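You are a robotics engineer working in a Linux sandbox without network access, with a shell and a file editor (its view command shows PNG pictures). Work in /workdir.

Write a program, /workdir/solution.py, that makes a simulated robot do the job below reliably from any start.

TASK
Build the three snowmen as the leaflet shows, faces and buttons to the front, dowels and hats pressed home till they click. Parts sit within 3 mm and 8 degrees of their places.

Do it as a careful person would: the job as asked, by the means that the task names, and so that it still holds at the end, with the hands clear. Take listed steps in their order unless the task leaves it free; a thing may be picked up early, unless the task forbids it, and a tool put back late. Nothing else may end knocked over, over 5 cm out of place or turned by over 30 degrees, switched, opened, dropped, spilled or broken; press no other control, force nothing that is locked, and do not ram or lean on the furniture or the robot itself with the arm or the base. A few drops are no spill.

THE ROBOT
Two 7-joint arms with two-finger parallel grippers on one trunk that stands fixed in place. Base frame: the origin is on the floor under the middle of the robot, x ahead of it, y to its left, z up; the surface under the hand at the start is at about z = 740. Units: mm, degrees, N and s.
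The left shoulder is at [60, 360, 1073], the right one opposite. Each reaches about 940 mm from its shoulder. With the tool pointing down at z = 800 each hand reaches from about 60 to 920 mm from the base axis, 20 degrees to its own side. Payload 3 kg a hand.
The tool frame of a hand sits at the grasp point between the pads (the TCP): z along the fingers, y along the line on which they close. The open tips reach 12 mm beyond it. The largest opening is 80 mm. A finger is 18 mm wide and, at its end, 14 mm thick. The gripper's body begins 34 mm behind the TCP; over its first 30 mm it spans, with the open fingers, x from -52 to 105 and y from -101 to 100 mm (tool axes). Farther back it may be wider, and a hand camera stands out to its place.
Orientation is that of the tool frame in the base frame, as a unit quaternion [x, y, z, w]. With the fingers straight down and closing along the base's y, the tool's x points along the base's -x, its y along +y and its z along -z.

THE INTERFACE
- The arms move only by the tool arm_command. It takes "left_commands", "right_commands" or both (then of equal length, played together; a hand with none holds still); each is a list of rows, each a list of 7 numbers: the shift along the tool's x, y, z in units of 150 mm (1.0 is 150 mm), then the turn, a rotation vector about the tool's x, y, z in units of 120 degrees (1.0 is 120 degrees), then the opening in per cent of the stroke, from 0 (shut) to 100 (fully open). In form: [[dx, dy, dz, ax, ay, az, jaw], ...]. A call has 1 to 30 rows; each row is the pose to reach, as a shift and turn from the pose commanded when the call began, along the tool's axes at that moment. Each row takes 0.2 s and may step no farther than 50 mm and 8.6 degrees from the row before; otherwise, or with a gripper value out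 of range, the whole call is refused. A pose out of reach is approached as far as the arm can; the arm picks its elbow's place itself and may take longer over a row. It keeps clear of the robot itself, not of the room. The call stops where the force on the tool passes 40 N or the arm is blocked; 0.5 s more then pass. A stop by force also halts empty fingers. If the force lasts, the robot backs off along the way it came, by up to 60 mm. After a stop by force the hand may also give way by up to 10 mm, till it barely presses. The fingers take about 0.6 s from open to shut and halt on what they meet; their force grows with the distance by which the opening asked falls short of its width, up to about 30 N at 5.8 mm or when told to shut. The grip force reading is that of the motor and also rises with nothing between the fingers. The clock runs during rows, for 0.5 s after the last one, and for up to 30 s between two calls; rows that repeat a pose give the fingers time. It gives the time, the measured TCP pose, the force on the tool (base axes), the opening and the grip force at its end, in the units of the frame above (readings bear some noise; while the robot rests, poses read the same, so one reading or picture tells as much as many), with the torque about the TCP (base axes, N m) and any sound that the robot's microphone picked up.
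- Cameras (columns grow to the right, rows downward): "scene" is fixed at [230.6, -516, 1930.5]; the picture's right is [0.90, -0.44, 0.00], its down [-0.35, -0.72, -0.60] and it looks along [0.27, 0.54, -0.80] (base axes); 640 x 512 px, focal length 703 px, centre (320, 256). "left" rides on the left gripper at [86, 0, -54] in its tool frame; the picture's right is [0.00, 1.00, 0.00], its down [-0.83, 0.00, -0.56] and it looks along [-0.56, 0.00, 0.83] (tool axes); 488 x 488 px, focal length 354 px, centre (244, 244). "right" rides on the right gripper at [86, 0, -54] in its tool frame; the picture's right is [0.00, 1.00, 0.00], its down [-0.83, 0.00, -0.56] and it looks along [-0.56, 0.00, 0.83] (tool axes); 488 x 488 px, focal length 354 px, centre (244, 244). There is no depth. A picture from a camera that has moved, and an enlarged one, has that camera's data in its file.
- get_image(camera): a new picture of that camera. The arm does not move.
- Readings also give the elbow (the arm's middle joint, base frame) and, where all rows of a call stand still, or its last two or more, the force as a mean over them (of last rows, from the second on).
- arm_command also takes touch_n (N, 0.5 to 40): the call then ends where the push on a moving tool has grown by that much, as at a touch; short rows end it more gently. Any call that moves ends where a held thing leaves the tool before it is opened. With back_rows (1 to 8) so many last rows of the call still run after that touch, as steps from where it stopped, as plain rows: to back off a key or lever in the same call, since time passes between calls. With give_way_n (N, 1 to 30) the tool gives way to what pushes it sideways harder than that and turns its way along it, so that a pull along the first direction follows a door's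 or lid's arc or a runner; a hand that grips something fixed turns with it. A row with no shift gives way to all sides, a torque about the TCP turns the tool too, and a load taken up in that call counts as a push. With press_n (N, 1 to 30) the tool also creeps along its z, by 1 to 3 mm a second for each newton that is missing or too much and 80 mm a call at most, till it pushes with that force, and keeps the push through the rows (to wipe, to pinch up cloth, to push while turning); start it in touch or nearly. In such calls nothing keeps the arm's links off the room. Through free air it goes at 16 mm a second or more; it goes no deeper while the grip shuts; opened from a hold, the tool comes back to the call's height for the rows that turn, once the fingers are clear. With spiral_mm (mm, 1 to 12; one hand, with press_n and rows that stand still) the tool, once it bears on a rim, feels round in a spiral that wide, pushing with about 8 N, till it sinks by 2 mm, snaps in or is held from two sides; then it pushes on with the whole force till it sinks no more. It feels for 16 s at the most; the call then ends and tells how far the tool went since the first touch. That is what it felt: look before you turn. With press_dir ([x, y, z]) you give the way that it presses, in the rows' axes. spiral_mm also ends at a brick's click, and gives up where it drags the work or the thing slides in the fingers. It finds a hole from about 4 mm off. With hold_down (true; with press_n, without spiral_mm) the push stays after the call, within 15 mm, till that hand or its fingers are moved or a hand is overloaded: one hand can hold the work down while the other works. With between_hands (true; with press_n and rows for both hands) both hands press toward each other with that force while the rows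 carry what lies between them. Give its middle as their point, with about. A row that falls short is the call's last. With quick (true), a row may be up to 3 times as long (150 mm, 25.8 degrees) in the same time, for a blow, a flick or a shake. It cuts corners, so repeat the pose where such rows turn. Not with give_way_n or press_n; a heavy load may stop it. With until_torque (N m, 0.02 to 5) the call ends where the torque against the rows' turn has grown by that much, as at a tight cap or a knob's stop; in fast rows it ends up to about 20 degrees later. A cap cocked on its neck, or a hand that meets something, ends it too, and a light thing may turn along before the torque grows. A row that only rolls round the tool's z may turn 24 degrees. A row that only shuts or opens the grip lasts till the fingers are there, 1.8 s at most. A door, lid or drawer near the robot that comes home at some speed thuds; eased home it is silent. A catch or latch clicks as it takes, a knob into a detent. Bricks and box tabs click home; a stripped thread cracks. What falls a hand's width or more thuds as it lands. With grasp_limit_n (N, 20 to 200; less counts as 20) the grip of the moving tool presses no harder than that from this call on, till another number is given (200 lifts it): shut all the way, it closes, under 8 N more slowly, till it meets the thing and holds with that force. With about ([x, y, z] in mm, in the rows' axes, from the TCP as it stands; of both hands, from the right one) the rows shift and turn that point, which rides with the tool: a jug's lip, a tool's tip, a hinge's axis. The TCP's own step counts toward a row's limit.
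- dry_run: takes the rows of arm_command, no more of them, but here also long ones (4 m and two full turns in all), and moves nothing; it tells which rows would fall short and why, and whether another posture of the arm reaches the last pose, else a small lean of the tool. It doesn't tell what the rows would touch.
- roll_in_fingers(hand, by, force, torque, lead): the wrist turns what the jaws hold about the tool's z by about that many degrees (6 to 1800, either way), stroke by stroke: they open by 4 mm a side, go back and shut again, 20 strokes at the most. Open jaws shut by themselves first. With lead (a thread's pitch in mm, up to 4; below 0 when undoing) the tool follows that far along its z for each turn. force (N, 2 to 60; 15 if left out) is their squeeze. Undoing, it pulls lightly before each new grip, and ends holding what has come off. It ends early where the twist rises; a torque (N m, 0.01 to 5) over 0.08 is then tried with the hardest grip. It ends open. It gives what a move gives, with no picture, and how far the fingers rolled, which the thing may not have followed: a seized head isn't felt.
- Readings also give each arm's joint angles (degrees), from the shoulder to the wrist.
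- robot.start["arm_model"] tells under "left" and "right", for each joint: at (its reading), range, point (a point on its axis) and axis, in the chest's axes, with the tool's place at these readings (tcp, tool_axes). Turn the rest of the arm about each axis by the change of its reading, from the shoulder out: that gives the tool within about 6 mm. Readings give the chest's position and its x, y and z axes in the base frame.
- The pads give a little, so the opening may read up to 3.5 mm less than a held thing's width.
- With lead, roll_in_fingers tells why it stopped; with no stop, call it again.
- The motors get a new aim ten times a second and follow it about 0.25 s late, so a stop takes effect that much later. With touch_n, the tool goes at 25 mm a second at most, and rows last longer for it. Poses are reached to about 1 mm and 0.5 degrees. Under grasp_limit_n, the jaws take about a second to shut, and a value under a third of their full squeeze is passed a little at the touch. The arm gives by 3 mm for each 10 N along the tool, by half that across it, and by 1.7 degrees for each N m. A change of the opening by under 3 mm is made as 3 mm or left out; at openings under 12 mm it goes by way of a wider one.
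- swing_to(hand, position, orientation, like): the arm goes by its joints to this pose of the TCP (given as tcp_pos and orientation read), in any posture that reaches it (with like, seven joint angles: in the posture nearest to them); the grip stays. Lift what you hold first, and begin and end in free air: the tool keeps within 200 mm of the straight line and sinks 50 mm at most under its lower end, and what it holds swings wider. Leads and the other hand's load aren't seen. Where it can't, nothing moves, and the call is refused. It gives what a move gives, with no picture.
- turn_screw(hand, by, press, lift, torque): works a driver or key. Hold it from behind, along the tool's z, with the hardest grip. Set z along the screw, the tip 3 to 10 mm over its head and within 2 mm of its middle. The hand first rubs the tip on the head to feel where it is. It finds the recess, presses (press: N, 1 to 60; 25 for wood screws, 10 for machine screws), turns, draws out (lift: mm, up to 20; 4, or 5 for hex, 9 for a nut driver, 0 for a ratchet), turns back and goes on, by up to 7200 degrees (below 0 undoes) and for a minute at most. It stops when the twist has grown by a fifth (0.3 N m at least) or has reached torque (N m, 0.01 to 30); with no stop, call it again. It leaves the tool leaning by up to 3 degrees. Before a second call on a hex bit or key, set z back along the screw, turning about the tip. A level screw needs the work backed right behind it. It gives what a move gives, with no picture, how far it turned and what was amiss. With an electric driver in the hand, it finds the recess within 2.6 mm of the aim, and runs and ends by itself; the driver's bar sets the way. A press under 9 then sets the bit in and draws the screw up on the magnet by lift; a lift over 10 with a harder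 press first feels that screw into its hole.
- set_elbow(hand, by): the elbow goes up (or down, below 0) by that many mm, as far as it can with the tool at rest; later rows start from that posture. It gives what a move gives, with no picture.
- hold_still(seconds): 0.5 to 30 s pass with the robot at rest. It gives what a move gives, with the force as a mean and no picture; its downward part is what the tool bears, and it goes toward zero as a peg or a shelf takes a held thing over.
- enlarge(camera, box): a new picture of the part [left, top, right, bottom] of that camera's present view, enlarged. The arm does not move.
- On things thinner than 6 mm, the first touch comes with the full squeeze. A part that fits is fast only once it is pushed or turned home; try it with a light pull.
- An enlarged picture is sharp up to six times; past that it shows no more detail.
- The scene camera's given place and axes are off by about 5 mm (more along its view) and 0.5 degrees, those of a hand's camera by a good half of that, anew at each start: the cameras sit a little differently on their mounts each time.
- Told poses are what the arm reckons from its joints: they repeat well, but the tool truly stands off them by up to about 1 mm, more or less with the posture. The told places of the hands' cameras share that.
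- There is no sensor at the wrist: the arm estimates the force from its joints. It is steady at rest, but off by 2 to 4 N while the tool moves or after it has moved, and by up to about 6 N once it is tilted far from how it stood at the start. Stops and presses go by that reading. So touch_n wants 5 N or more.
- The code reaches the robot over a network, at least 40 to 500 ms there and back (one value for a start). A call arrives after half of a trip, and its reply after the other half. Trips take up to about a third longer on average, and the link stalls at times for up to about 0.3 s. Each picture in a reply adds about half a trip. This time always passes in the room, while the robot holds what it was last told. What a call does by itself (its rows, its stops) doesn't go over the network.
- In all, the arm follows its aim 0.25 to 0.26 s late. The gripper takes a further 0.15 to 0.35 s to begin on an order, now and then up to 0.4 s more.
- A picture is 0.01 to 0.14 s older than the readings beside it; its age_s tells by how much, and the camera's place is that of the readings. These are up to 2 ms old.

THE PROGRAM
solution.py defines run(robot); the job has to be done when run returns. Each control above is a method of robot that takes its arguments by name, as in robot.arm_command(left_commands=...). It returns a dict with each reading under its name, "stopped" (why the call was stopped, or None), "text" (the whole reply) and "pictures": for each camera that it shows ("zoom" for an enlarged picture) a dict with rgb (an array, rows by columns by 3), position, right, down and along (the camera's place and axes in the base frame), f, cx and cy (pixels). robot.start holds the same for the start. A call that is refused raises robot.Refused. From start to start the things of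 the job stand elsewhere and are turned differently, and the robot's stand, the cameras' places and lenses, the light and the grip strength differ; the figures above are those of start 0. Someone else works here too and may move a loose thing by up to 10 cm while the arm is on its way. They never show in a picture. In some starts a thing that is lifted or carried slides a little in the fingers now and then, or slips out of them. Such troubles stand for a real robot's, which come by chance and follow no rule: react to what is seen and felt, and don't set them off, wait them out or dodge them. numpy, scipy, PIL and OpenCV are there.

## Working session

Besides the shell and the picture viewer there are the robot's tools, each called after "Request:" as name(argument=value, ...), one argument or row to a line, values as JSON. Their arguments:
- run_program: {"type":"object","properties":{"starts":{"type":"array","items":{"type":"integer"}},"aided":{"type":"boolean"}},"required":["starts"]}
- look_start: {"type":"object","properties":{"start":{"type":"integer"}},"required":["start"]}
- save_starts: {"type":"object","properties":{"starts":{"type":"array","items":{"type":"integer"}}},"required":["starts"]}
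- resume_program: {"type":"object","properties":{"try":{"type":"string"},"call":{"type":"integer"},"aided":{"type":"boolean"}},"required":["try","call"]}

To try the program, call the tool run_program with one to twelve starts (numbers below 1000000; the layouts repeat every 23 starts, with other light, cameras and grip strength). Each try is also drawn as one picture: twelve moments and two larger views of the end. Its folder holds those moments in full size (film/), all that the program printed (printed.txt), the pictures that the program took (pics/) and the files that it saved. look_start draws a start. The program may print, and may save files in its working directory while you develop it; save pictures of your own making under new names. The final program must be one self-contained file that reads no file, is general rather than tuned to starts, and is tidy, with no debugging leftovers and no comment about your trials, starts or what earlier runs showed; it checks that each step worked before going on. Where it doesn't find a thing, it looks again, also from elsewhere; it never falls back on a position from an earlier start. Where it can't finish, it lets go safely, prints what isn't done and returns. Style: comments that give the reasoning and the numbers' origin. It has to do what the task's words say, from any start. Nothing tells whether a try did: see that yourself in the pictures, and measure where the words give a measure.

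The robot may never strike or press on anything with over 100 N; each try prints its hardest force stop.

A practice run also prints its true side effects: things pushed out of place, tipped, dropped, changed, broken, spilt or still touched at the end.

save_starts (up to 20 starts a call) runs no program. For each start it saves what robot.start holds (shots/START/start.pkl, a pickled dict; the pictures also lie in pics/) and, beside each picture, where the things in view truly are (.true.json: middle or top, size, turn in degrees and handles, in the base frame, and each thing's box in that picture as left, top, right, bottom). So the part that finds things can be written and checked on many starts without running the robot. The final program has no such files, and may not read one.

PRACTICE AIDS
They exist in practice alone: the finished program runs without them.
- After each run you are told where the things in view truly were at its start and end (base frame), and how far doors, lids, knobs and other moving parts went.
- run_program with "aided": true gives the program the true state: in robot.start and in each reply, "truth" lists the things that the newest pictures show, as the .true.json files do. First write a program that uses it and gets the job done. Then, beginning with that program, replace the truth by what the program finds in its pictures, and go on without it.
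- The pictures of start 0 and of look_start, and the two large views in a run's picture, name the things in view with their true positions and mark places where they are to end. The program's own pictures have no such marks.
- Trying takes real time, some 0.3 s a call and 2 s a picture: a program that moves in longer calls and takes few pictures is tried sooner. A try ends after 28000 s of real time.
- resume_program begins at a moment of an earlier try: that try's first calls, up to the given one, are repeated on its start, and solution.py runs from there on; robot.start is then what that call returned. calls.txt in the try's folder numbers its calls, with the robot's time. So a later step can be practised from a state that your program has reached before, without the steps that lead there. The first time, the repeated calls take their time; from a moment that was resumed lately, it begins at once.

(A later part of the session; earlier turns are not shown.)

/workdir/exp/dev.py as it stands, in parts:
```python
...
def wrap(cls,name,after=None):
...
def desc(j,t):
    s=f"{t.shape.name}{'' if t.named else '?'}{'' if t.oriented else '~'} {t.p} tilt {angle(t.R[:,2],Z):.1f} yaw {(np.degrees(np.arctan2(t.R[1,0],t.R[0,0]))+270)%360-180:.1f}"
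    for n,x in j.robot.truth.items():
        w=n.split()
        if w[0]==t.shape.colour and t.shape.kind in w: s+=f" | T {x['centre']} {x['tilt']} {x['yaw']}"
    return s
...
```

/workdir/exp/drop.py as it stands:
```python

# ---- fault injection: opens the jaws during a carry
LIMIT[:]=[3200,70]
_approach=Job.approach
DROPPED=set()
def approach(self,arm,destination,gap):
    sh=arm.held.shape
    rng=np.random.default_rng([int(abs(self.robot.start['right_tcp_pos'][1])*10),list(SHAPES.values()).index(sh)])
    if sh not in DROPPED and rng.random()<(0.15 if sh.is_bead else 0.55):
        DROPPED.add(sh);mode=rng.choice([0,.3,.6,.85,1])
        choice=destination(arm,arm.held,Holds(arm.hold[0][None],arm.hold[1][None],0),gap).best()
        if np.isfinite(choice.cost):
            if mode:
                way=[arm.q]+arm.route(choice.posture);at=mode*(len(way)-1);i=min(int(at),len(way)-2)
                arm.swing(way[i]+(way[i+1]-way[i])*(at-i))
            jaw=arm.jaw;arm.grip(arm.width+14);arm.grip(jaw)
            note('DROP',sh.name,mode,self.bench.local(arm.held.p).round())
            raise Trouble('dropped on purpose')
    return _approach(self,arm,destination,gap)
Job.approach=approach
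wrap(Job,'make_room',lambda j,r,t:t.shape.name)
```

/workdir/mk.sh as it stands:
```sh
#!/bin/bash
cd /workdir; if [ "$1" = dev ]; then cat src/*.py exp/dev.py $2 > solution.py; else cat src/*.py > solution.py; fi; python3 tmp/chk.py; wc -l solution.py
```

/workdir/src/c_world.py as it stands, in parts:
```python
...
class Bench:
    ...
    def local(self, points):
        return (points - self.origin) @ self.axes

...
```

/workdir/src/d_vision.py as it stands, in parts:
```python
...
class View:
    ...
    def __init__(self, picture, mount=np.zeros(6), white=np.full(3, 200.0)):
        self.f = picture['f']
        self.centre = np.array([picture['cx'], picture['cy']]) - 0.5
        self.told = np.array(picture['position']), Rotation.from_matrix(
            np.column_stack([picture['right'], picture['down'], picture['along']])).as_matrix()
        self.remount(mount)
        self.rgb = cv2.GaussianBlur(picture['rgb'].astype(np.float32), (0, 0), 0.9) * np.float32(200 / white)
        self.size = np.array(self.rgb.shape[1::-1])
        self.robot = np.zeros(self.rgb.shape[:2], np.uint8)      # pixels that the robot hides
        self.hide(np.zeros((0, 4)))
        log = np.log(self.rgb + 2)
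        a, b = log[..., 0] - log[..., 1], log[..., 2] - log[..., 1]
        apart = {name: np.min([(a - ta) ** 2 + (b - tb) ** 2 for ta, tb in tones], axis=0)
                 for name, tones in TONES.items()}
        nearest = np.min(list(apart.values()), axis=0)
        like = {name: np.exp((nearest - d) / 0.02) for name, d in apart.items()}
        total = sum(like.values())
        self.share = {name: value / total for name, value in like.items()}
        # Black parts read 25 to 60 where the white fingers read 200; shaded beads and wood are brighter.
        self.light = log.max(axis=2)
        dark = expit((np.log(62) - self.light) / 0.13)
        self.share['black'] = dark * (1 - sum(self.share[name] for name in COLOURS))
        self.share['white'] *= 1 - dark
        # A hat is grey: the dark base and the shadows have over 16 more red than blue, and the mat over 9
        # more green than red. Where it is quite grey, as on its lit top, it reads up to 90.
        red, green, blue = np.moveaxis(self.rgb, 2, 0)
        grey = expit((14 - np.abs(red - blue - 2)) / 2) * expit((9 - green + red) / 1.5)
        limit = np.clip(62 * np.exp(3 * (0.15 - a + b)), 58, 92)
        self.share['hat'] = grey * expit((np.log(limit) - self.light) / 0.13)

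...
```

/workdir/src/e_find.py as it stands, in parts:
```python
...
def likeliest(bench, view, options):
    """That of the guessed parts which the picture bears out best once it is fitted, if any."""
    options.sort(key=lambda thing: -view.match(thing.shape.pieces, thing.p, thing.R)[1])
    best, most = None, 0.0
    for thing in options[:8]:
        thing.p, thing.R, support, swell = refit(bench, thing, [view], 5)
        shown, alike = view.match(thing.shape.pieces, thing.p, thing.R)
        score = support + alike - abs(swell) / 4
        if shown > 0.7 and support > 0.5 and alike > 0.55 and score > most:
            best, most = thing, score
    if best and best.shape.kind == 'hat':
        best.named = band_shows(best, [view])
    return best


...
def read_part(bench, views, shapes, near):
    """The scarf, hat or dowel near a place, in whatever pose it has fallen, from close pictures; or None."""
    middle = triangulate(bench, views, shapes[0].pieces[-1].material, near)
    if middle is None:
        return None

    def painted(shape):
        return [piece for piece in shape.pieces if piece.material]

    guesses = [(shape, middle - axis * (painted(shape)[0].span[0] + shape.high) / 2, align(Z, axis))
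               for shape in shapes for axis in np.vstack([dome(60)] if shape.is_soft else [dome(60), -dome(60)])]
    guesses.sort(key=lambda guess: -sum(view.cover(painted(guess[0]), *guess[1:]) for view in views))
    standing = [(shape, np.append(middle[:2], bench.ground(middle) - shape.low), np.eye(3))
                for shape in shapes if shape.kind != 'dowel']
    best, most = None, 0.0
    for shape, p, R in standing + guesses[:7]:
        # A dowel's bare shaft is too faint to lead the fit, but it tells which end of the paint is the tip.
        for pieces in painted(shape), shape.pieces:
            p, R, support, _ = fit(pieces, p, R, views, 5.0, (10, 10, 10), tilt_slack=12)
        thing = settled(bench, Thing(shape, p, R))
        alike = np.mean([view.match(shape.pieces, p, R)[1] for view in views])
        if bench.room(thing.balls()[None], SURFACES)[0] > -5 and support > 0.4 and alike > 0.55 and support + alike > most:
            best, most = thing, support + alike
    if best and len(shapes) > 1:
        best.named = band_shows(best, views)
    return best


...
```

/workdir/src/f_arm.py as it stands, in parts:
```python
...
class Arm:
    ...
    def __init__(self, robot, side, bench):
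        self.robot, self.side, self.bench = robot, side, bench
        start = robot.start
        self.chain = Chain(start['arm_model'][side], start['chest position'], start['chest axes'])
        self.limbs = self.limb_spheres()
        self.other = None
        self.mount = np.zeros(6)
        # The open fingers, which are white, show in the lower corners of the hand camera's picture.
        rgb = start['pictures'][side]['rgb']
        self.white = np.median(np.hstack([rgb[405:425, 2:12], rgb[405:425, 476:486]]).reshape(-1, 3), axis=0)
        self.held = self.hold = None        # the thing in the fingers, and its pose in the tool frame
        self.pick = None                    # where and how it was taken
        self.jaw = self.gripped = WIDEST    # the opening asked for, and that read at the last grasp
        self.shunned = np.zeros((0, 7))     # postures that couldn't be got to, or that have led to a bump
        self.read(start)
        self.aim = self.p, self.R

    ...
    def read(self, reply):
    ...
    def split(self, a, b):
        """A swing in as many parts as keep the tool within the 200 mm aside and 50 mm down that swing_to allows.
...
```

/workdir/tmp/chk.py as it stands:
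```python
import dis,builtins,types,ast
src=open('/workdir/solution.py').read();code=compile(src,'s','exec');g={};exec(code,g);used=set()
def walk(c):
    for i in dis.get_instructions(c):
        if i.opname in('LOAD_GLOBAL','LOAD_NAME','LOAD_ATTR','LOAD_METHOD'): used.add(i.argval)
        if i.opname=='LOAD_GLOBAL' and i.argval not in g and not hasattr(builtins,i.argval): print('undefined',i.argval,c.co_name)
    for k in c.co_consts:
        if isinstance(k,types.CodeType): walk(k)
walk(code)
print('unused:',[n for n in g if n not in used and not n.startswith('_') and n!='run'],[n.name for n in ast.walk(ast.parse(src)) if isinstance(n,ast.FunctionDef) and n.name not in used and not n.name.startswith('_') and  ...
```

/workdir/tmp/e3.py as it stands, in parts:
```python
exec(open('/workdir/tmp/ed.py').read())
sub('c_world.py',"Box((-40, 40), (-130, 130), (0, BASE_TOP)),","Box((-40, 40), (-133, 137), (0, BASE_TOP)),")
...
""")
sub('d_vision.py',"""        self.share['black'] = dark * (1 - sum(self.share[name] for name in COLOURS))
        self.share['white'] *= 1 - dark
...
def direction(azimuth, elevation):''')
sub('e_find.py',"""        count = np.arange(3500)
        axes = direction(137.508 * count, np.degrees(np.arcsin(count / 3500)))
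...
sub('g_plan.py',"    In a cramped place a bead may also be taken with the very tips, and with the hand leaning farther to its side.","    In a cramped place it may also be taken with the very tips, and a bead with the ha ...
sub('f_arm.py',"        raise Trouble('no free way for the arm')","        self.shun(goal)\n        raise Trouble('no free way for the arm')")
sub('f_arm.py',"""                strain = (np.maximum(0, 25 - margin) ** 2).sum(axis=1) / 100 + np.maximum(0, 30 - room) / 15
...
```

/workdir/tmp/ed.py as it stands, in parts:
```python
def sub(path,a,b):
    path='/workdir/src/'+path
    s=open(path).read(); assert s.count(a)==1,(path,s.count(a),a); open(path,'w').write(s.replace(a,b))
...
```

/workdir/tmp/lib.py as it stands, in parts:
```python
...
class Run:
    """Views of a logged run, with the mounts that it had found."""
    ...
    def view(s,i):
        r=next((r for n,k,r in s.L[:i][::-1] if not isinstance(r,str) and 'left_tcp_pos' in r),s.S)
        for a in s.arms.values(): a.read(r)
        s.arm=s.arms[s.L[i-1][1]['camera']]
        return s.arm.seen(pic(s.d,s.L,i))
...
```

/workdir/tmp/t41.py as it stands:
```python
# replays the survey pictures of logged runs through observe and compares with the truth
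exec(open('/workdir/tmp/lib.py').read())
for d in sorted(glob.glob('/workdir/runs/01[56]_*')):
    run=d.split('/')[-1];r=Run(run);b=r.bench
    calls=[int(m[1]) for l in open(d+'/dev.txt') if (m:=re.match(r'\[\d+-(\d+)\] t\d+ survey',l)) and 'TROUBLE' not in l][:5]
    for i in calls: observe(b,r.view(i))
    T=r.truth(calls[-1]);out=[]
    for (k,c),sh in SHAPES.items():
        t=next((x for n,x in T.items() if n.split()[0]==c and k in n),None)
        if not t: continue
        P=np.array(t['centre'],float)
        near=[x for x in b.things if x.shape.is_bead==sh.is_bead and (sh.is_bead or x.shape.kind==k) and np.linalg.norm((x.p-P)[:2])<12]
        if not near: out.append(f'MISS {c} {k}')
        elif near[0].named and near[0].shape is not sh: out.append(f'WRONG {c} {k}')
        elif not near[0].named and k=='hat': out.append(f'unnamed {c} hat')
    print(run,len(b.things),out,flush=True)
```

```bash
cd /workdir && cat > tmp/t44.py <<'EOF'
exec(open('/workdir/tmp/lib.py').read())
rows=[]
for d in sorted(glob.glob('/workdir/runs/01[456]_*')):
    run=d.split('/')[-1];r=Run(run);b=r.bench;o={}
    for i,(nm,k,rr) in enumerate(r.L,1):
        if nm not in('get_image','enlarge') or k['camera']=='scene' or k['camera'] in o: continue
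        if nm!='enlarge': continue
        v=r.view(i);m=(v.share['wood']>.8)&(v.robot==0)
        g=v.rgb[...,1][m];w=r.arm.white[1]
        o[k['camera']]=(w,np.percentile(g,75),np.percentile(g,75)*w/200)
        if len(o)==2: break
    rows.append([*o['left'],*o['right']]);print(run,np.array(rows[-1]).round())
rows=np.log(rows);print(rows.std(axis=0))
EOF
python3 tmp/t44.py
```

```text
014_start0 [171. 149. 127. 192. 167. 160.]
014_start1 [193. 140. 135. 193. 186. 179.]
014_start11 [179. 126. 113. 165. 199. 164.]
014_start15 [178. 157. 140. 217. 186. 202.]
014_start21 [201. 127. 128. 202. 167. 168.]
014_start22 [228. 126. 144. 241. 143. 172.]
014_start4 [180. 152. 137. 194. 174. 168.]
014_start7 [199. 144. 143. 184. 171. 158.]
015_start24 [188. 144. 135. 138. 251. 173.]
015_start29 [213. 137. 146. 198. 159. 157.]
015_start30 [192. 167. 161. 238. 139. 166.]
015_start31 [201. 113. 113. 220. 167. 183.]
015_start34 [195. 124. 120. 190. 168. 160.]
015_start35 [186. 139. 129. 212. 156. 166.]
015_start36 [226. 127. 143. 194. 170. 164.]
015_start37 [175. 164. 144. 186. 170. 158.]
015_start38 [200. 181. 181. 196. 163. 160.]
015_start39 [218. 122. 133. 188. 164. 154.]
015_start40 [215. 125. 135. 233. 157. 183.]
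015_start44 [199. 163. 162. 226. 140. 158.]
016_start46 [235. 133. 156. 227. 161. 183.]
016_start48 [235. 126. 148. 171. 184. 157.]
016_start49 [203. 107. 108. 187. 198. 185.]
016_start50 [206. 148. 153. 230. 152. 174.]
016_start51 [189. 141. 133. 205. 164. 168.]
016_start55 [239. 124. 148. 222. 161. 178.]
016_start56 [220. 129. 142. 201. 176. 177.]
016_start64 [197. 135. 133. 196. 183. 180.]
016_start65 [217. 125. 135. 247. 165. 204.]
016_start66 [215. 128. 138. 253. 144. 182.]
[0.09 0.12 0.11 0.13 0.12 0.07]
```

```bash
cd /workdir && cat > tmp/e4.py <<'EOF'
exec(open('/workdir/tmp/ed.py').read())
sub('f_arm.py',"""        # The open fingers, which are white, show in the lower corners of the hand camera's picture.
""","""        # The open fingers, which are white, show in the lower corners of the hand camera's picture. They give
        # its colour cast; their brightness is only half believed, as they may stand in a shadow.
""")
sub('f_arm.py',"""        self.held = self.hold = None  ""","""        self.white = self.white * np.sqrt(200 / self.white[1])
        self.held = self.hold = None  """)
sub('d_vision.py',"limit = np.clip(62 * np.exp(3 * (0.15 - a + b)), 58, 92)","limit = np.clip(65 * np.exp(3 * (0.15 - a + b)), 60, 100)")
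sub('d_vision.py',"it reads up to 90.","it reads up to 100.")
sub('e_find.py',"if shown > 0.7 and support > 0.5 and alike > 0.55 and score > most","if shown > 0.7 and support > 0.5 and alike > 0.45 and score > most")
sub('e_find.py',"support > 0.4 and alike > 0.55 and support + alike > most","support > 0.4 and alike > 0.5 and support + alike > most")
EOF
python3 tmp/e4.py; python3 tmp/t41.py | grep -v "18 \[\('unnamed [a-z]* hat',\? \?\)*\]"; python3 tmp/t36.py | grep px
```

```text
015_start24 19 ['unnamed red hat', 'unnamed green hat']
015_start37 19 ['unnamed red hat', 'unnamed green hat']
46 green dowel [ 164. -243.  776.] t116 patch 5/5 false 1 px 0.5,0.8 0s green dowel True err [-0.3  1.  -0.3] tilt 116
51 green hat [123. -99. 763.] t106 patch 7/7 false 1 px 0.5,0.6 1s green hat True err [ 0.6 -0.3  0. ] tilt 108
55 red scarf [ 56.  35. 762.] t36 patch 6/6 false 1 px 0.4,0.6 0s red scarf True err [-1.8 -0.6 -0.7] tilt 36
55 green hat [  27. -200.  763.] t106 patch 3/3 false 1 px 0.4,0.6 1s green hat True err [-0.1  0.5  0. ] tilt 108
56 red dowel [129. -53. 753.] t90 patch 5/5 false 0 px 0.3,0.4 0s NONE
64 red hat [-141.  -36.  756.] t104 patch 10/10 false 6 px 0.5,0.6 1s red hat True err [-0.1  0.9 -0.6] tilt 108
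64 green hat [-59. -36. 761.] t0 patch 9/9 false 2 px 0.5,0.8 1s green hat True err [ 0.6  0.7 -0.2] tilt 0
65 blue dowel [ 110. -253.  753.] t90 patch 2/7 false 3 px 0.9,1.0 0s blue dowel True err [-2.2 -2.   2.5] tilt 97
66 blue scarf [-159.  380.  744.] t0 patch 2/2 false 0 px 0.5,0.9 0s blue scarf True err [-0.7 -1.1  1.8] tilt 7
66 red hat [-54.   6. 765.] t104 patch 4/6 false 0 px 0.5,0.6 1s red hat True err [-1.3 -0.7 -0.7] tilt 108
```

```bash
cd /workdir && cp -r src src_017 && sed -i 's/mode=rng.choice(\[0,.3,.6,.85,1\])/mode=rng.choice([0,.2,.4,.65,.9])/; s/0.15 if sh.is_bead else 0.55/0.1 if sh.is_bead else 0.45/' exp/drop.py && cat >> exp/drop.py <<'EOF'
wrap(Job,'examine_part',lambda j,r,s,p:f'{s.name} at {j.bench.local(p).round()} -> '+(desc(j,r) if r else 'None'))
EOF
./mk.sh dev exp/drop.py
```

```text
unused: ['time'] ['misses', 'clearness', 'painted', 'new', 'fitted']
2287 solution.py
```

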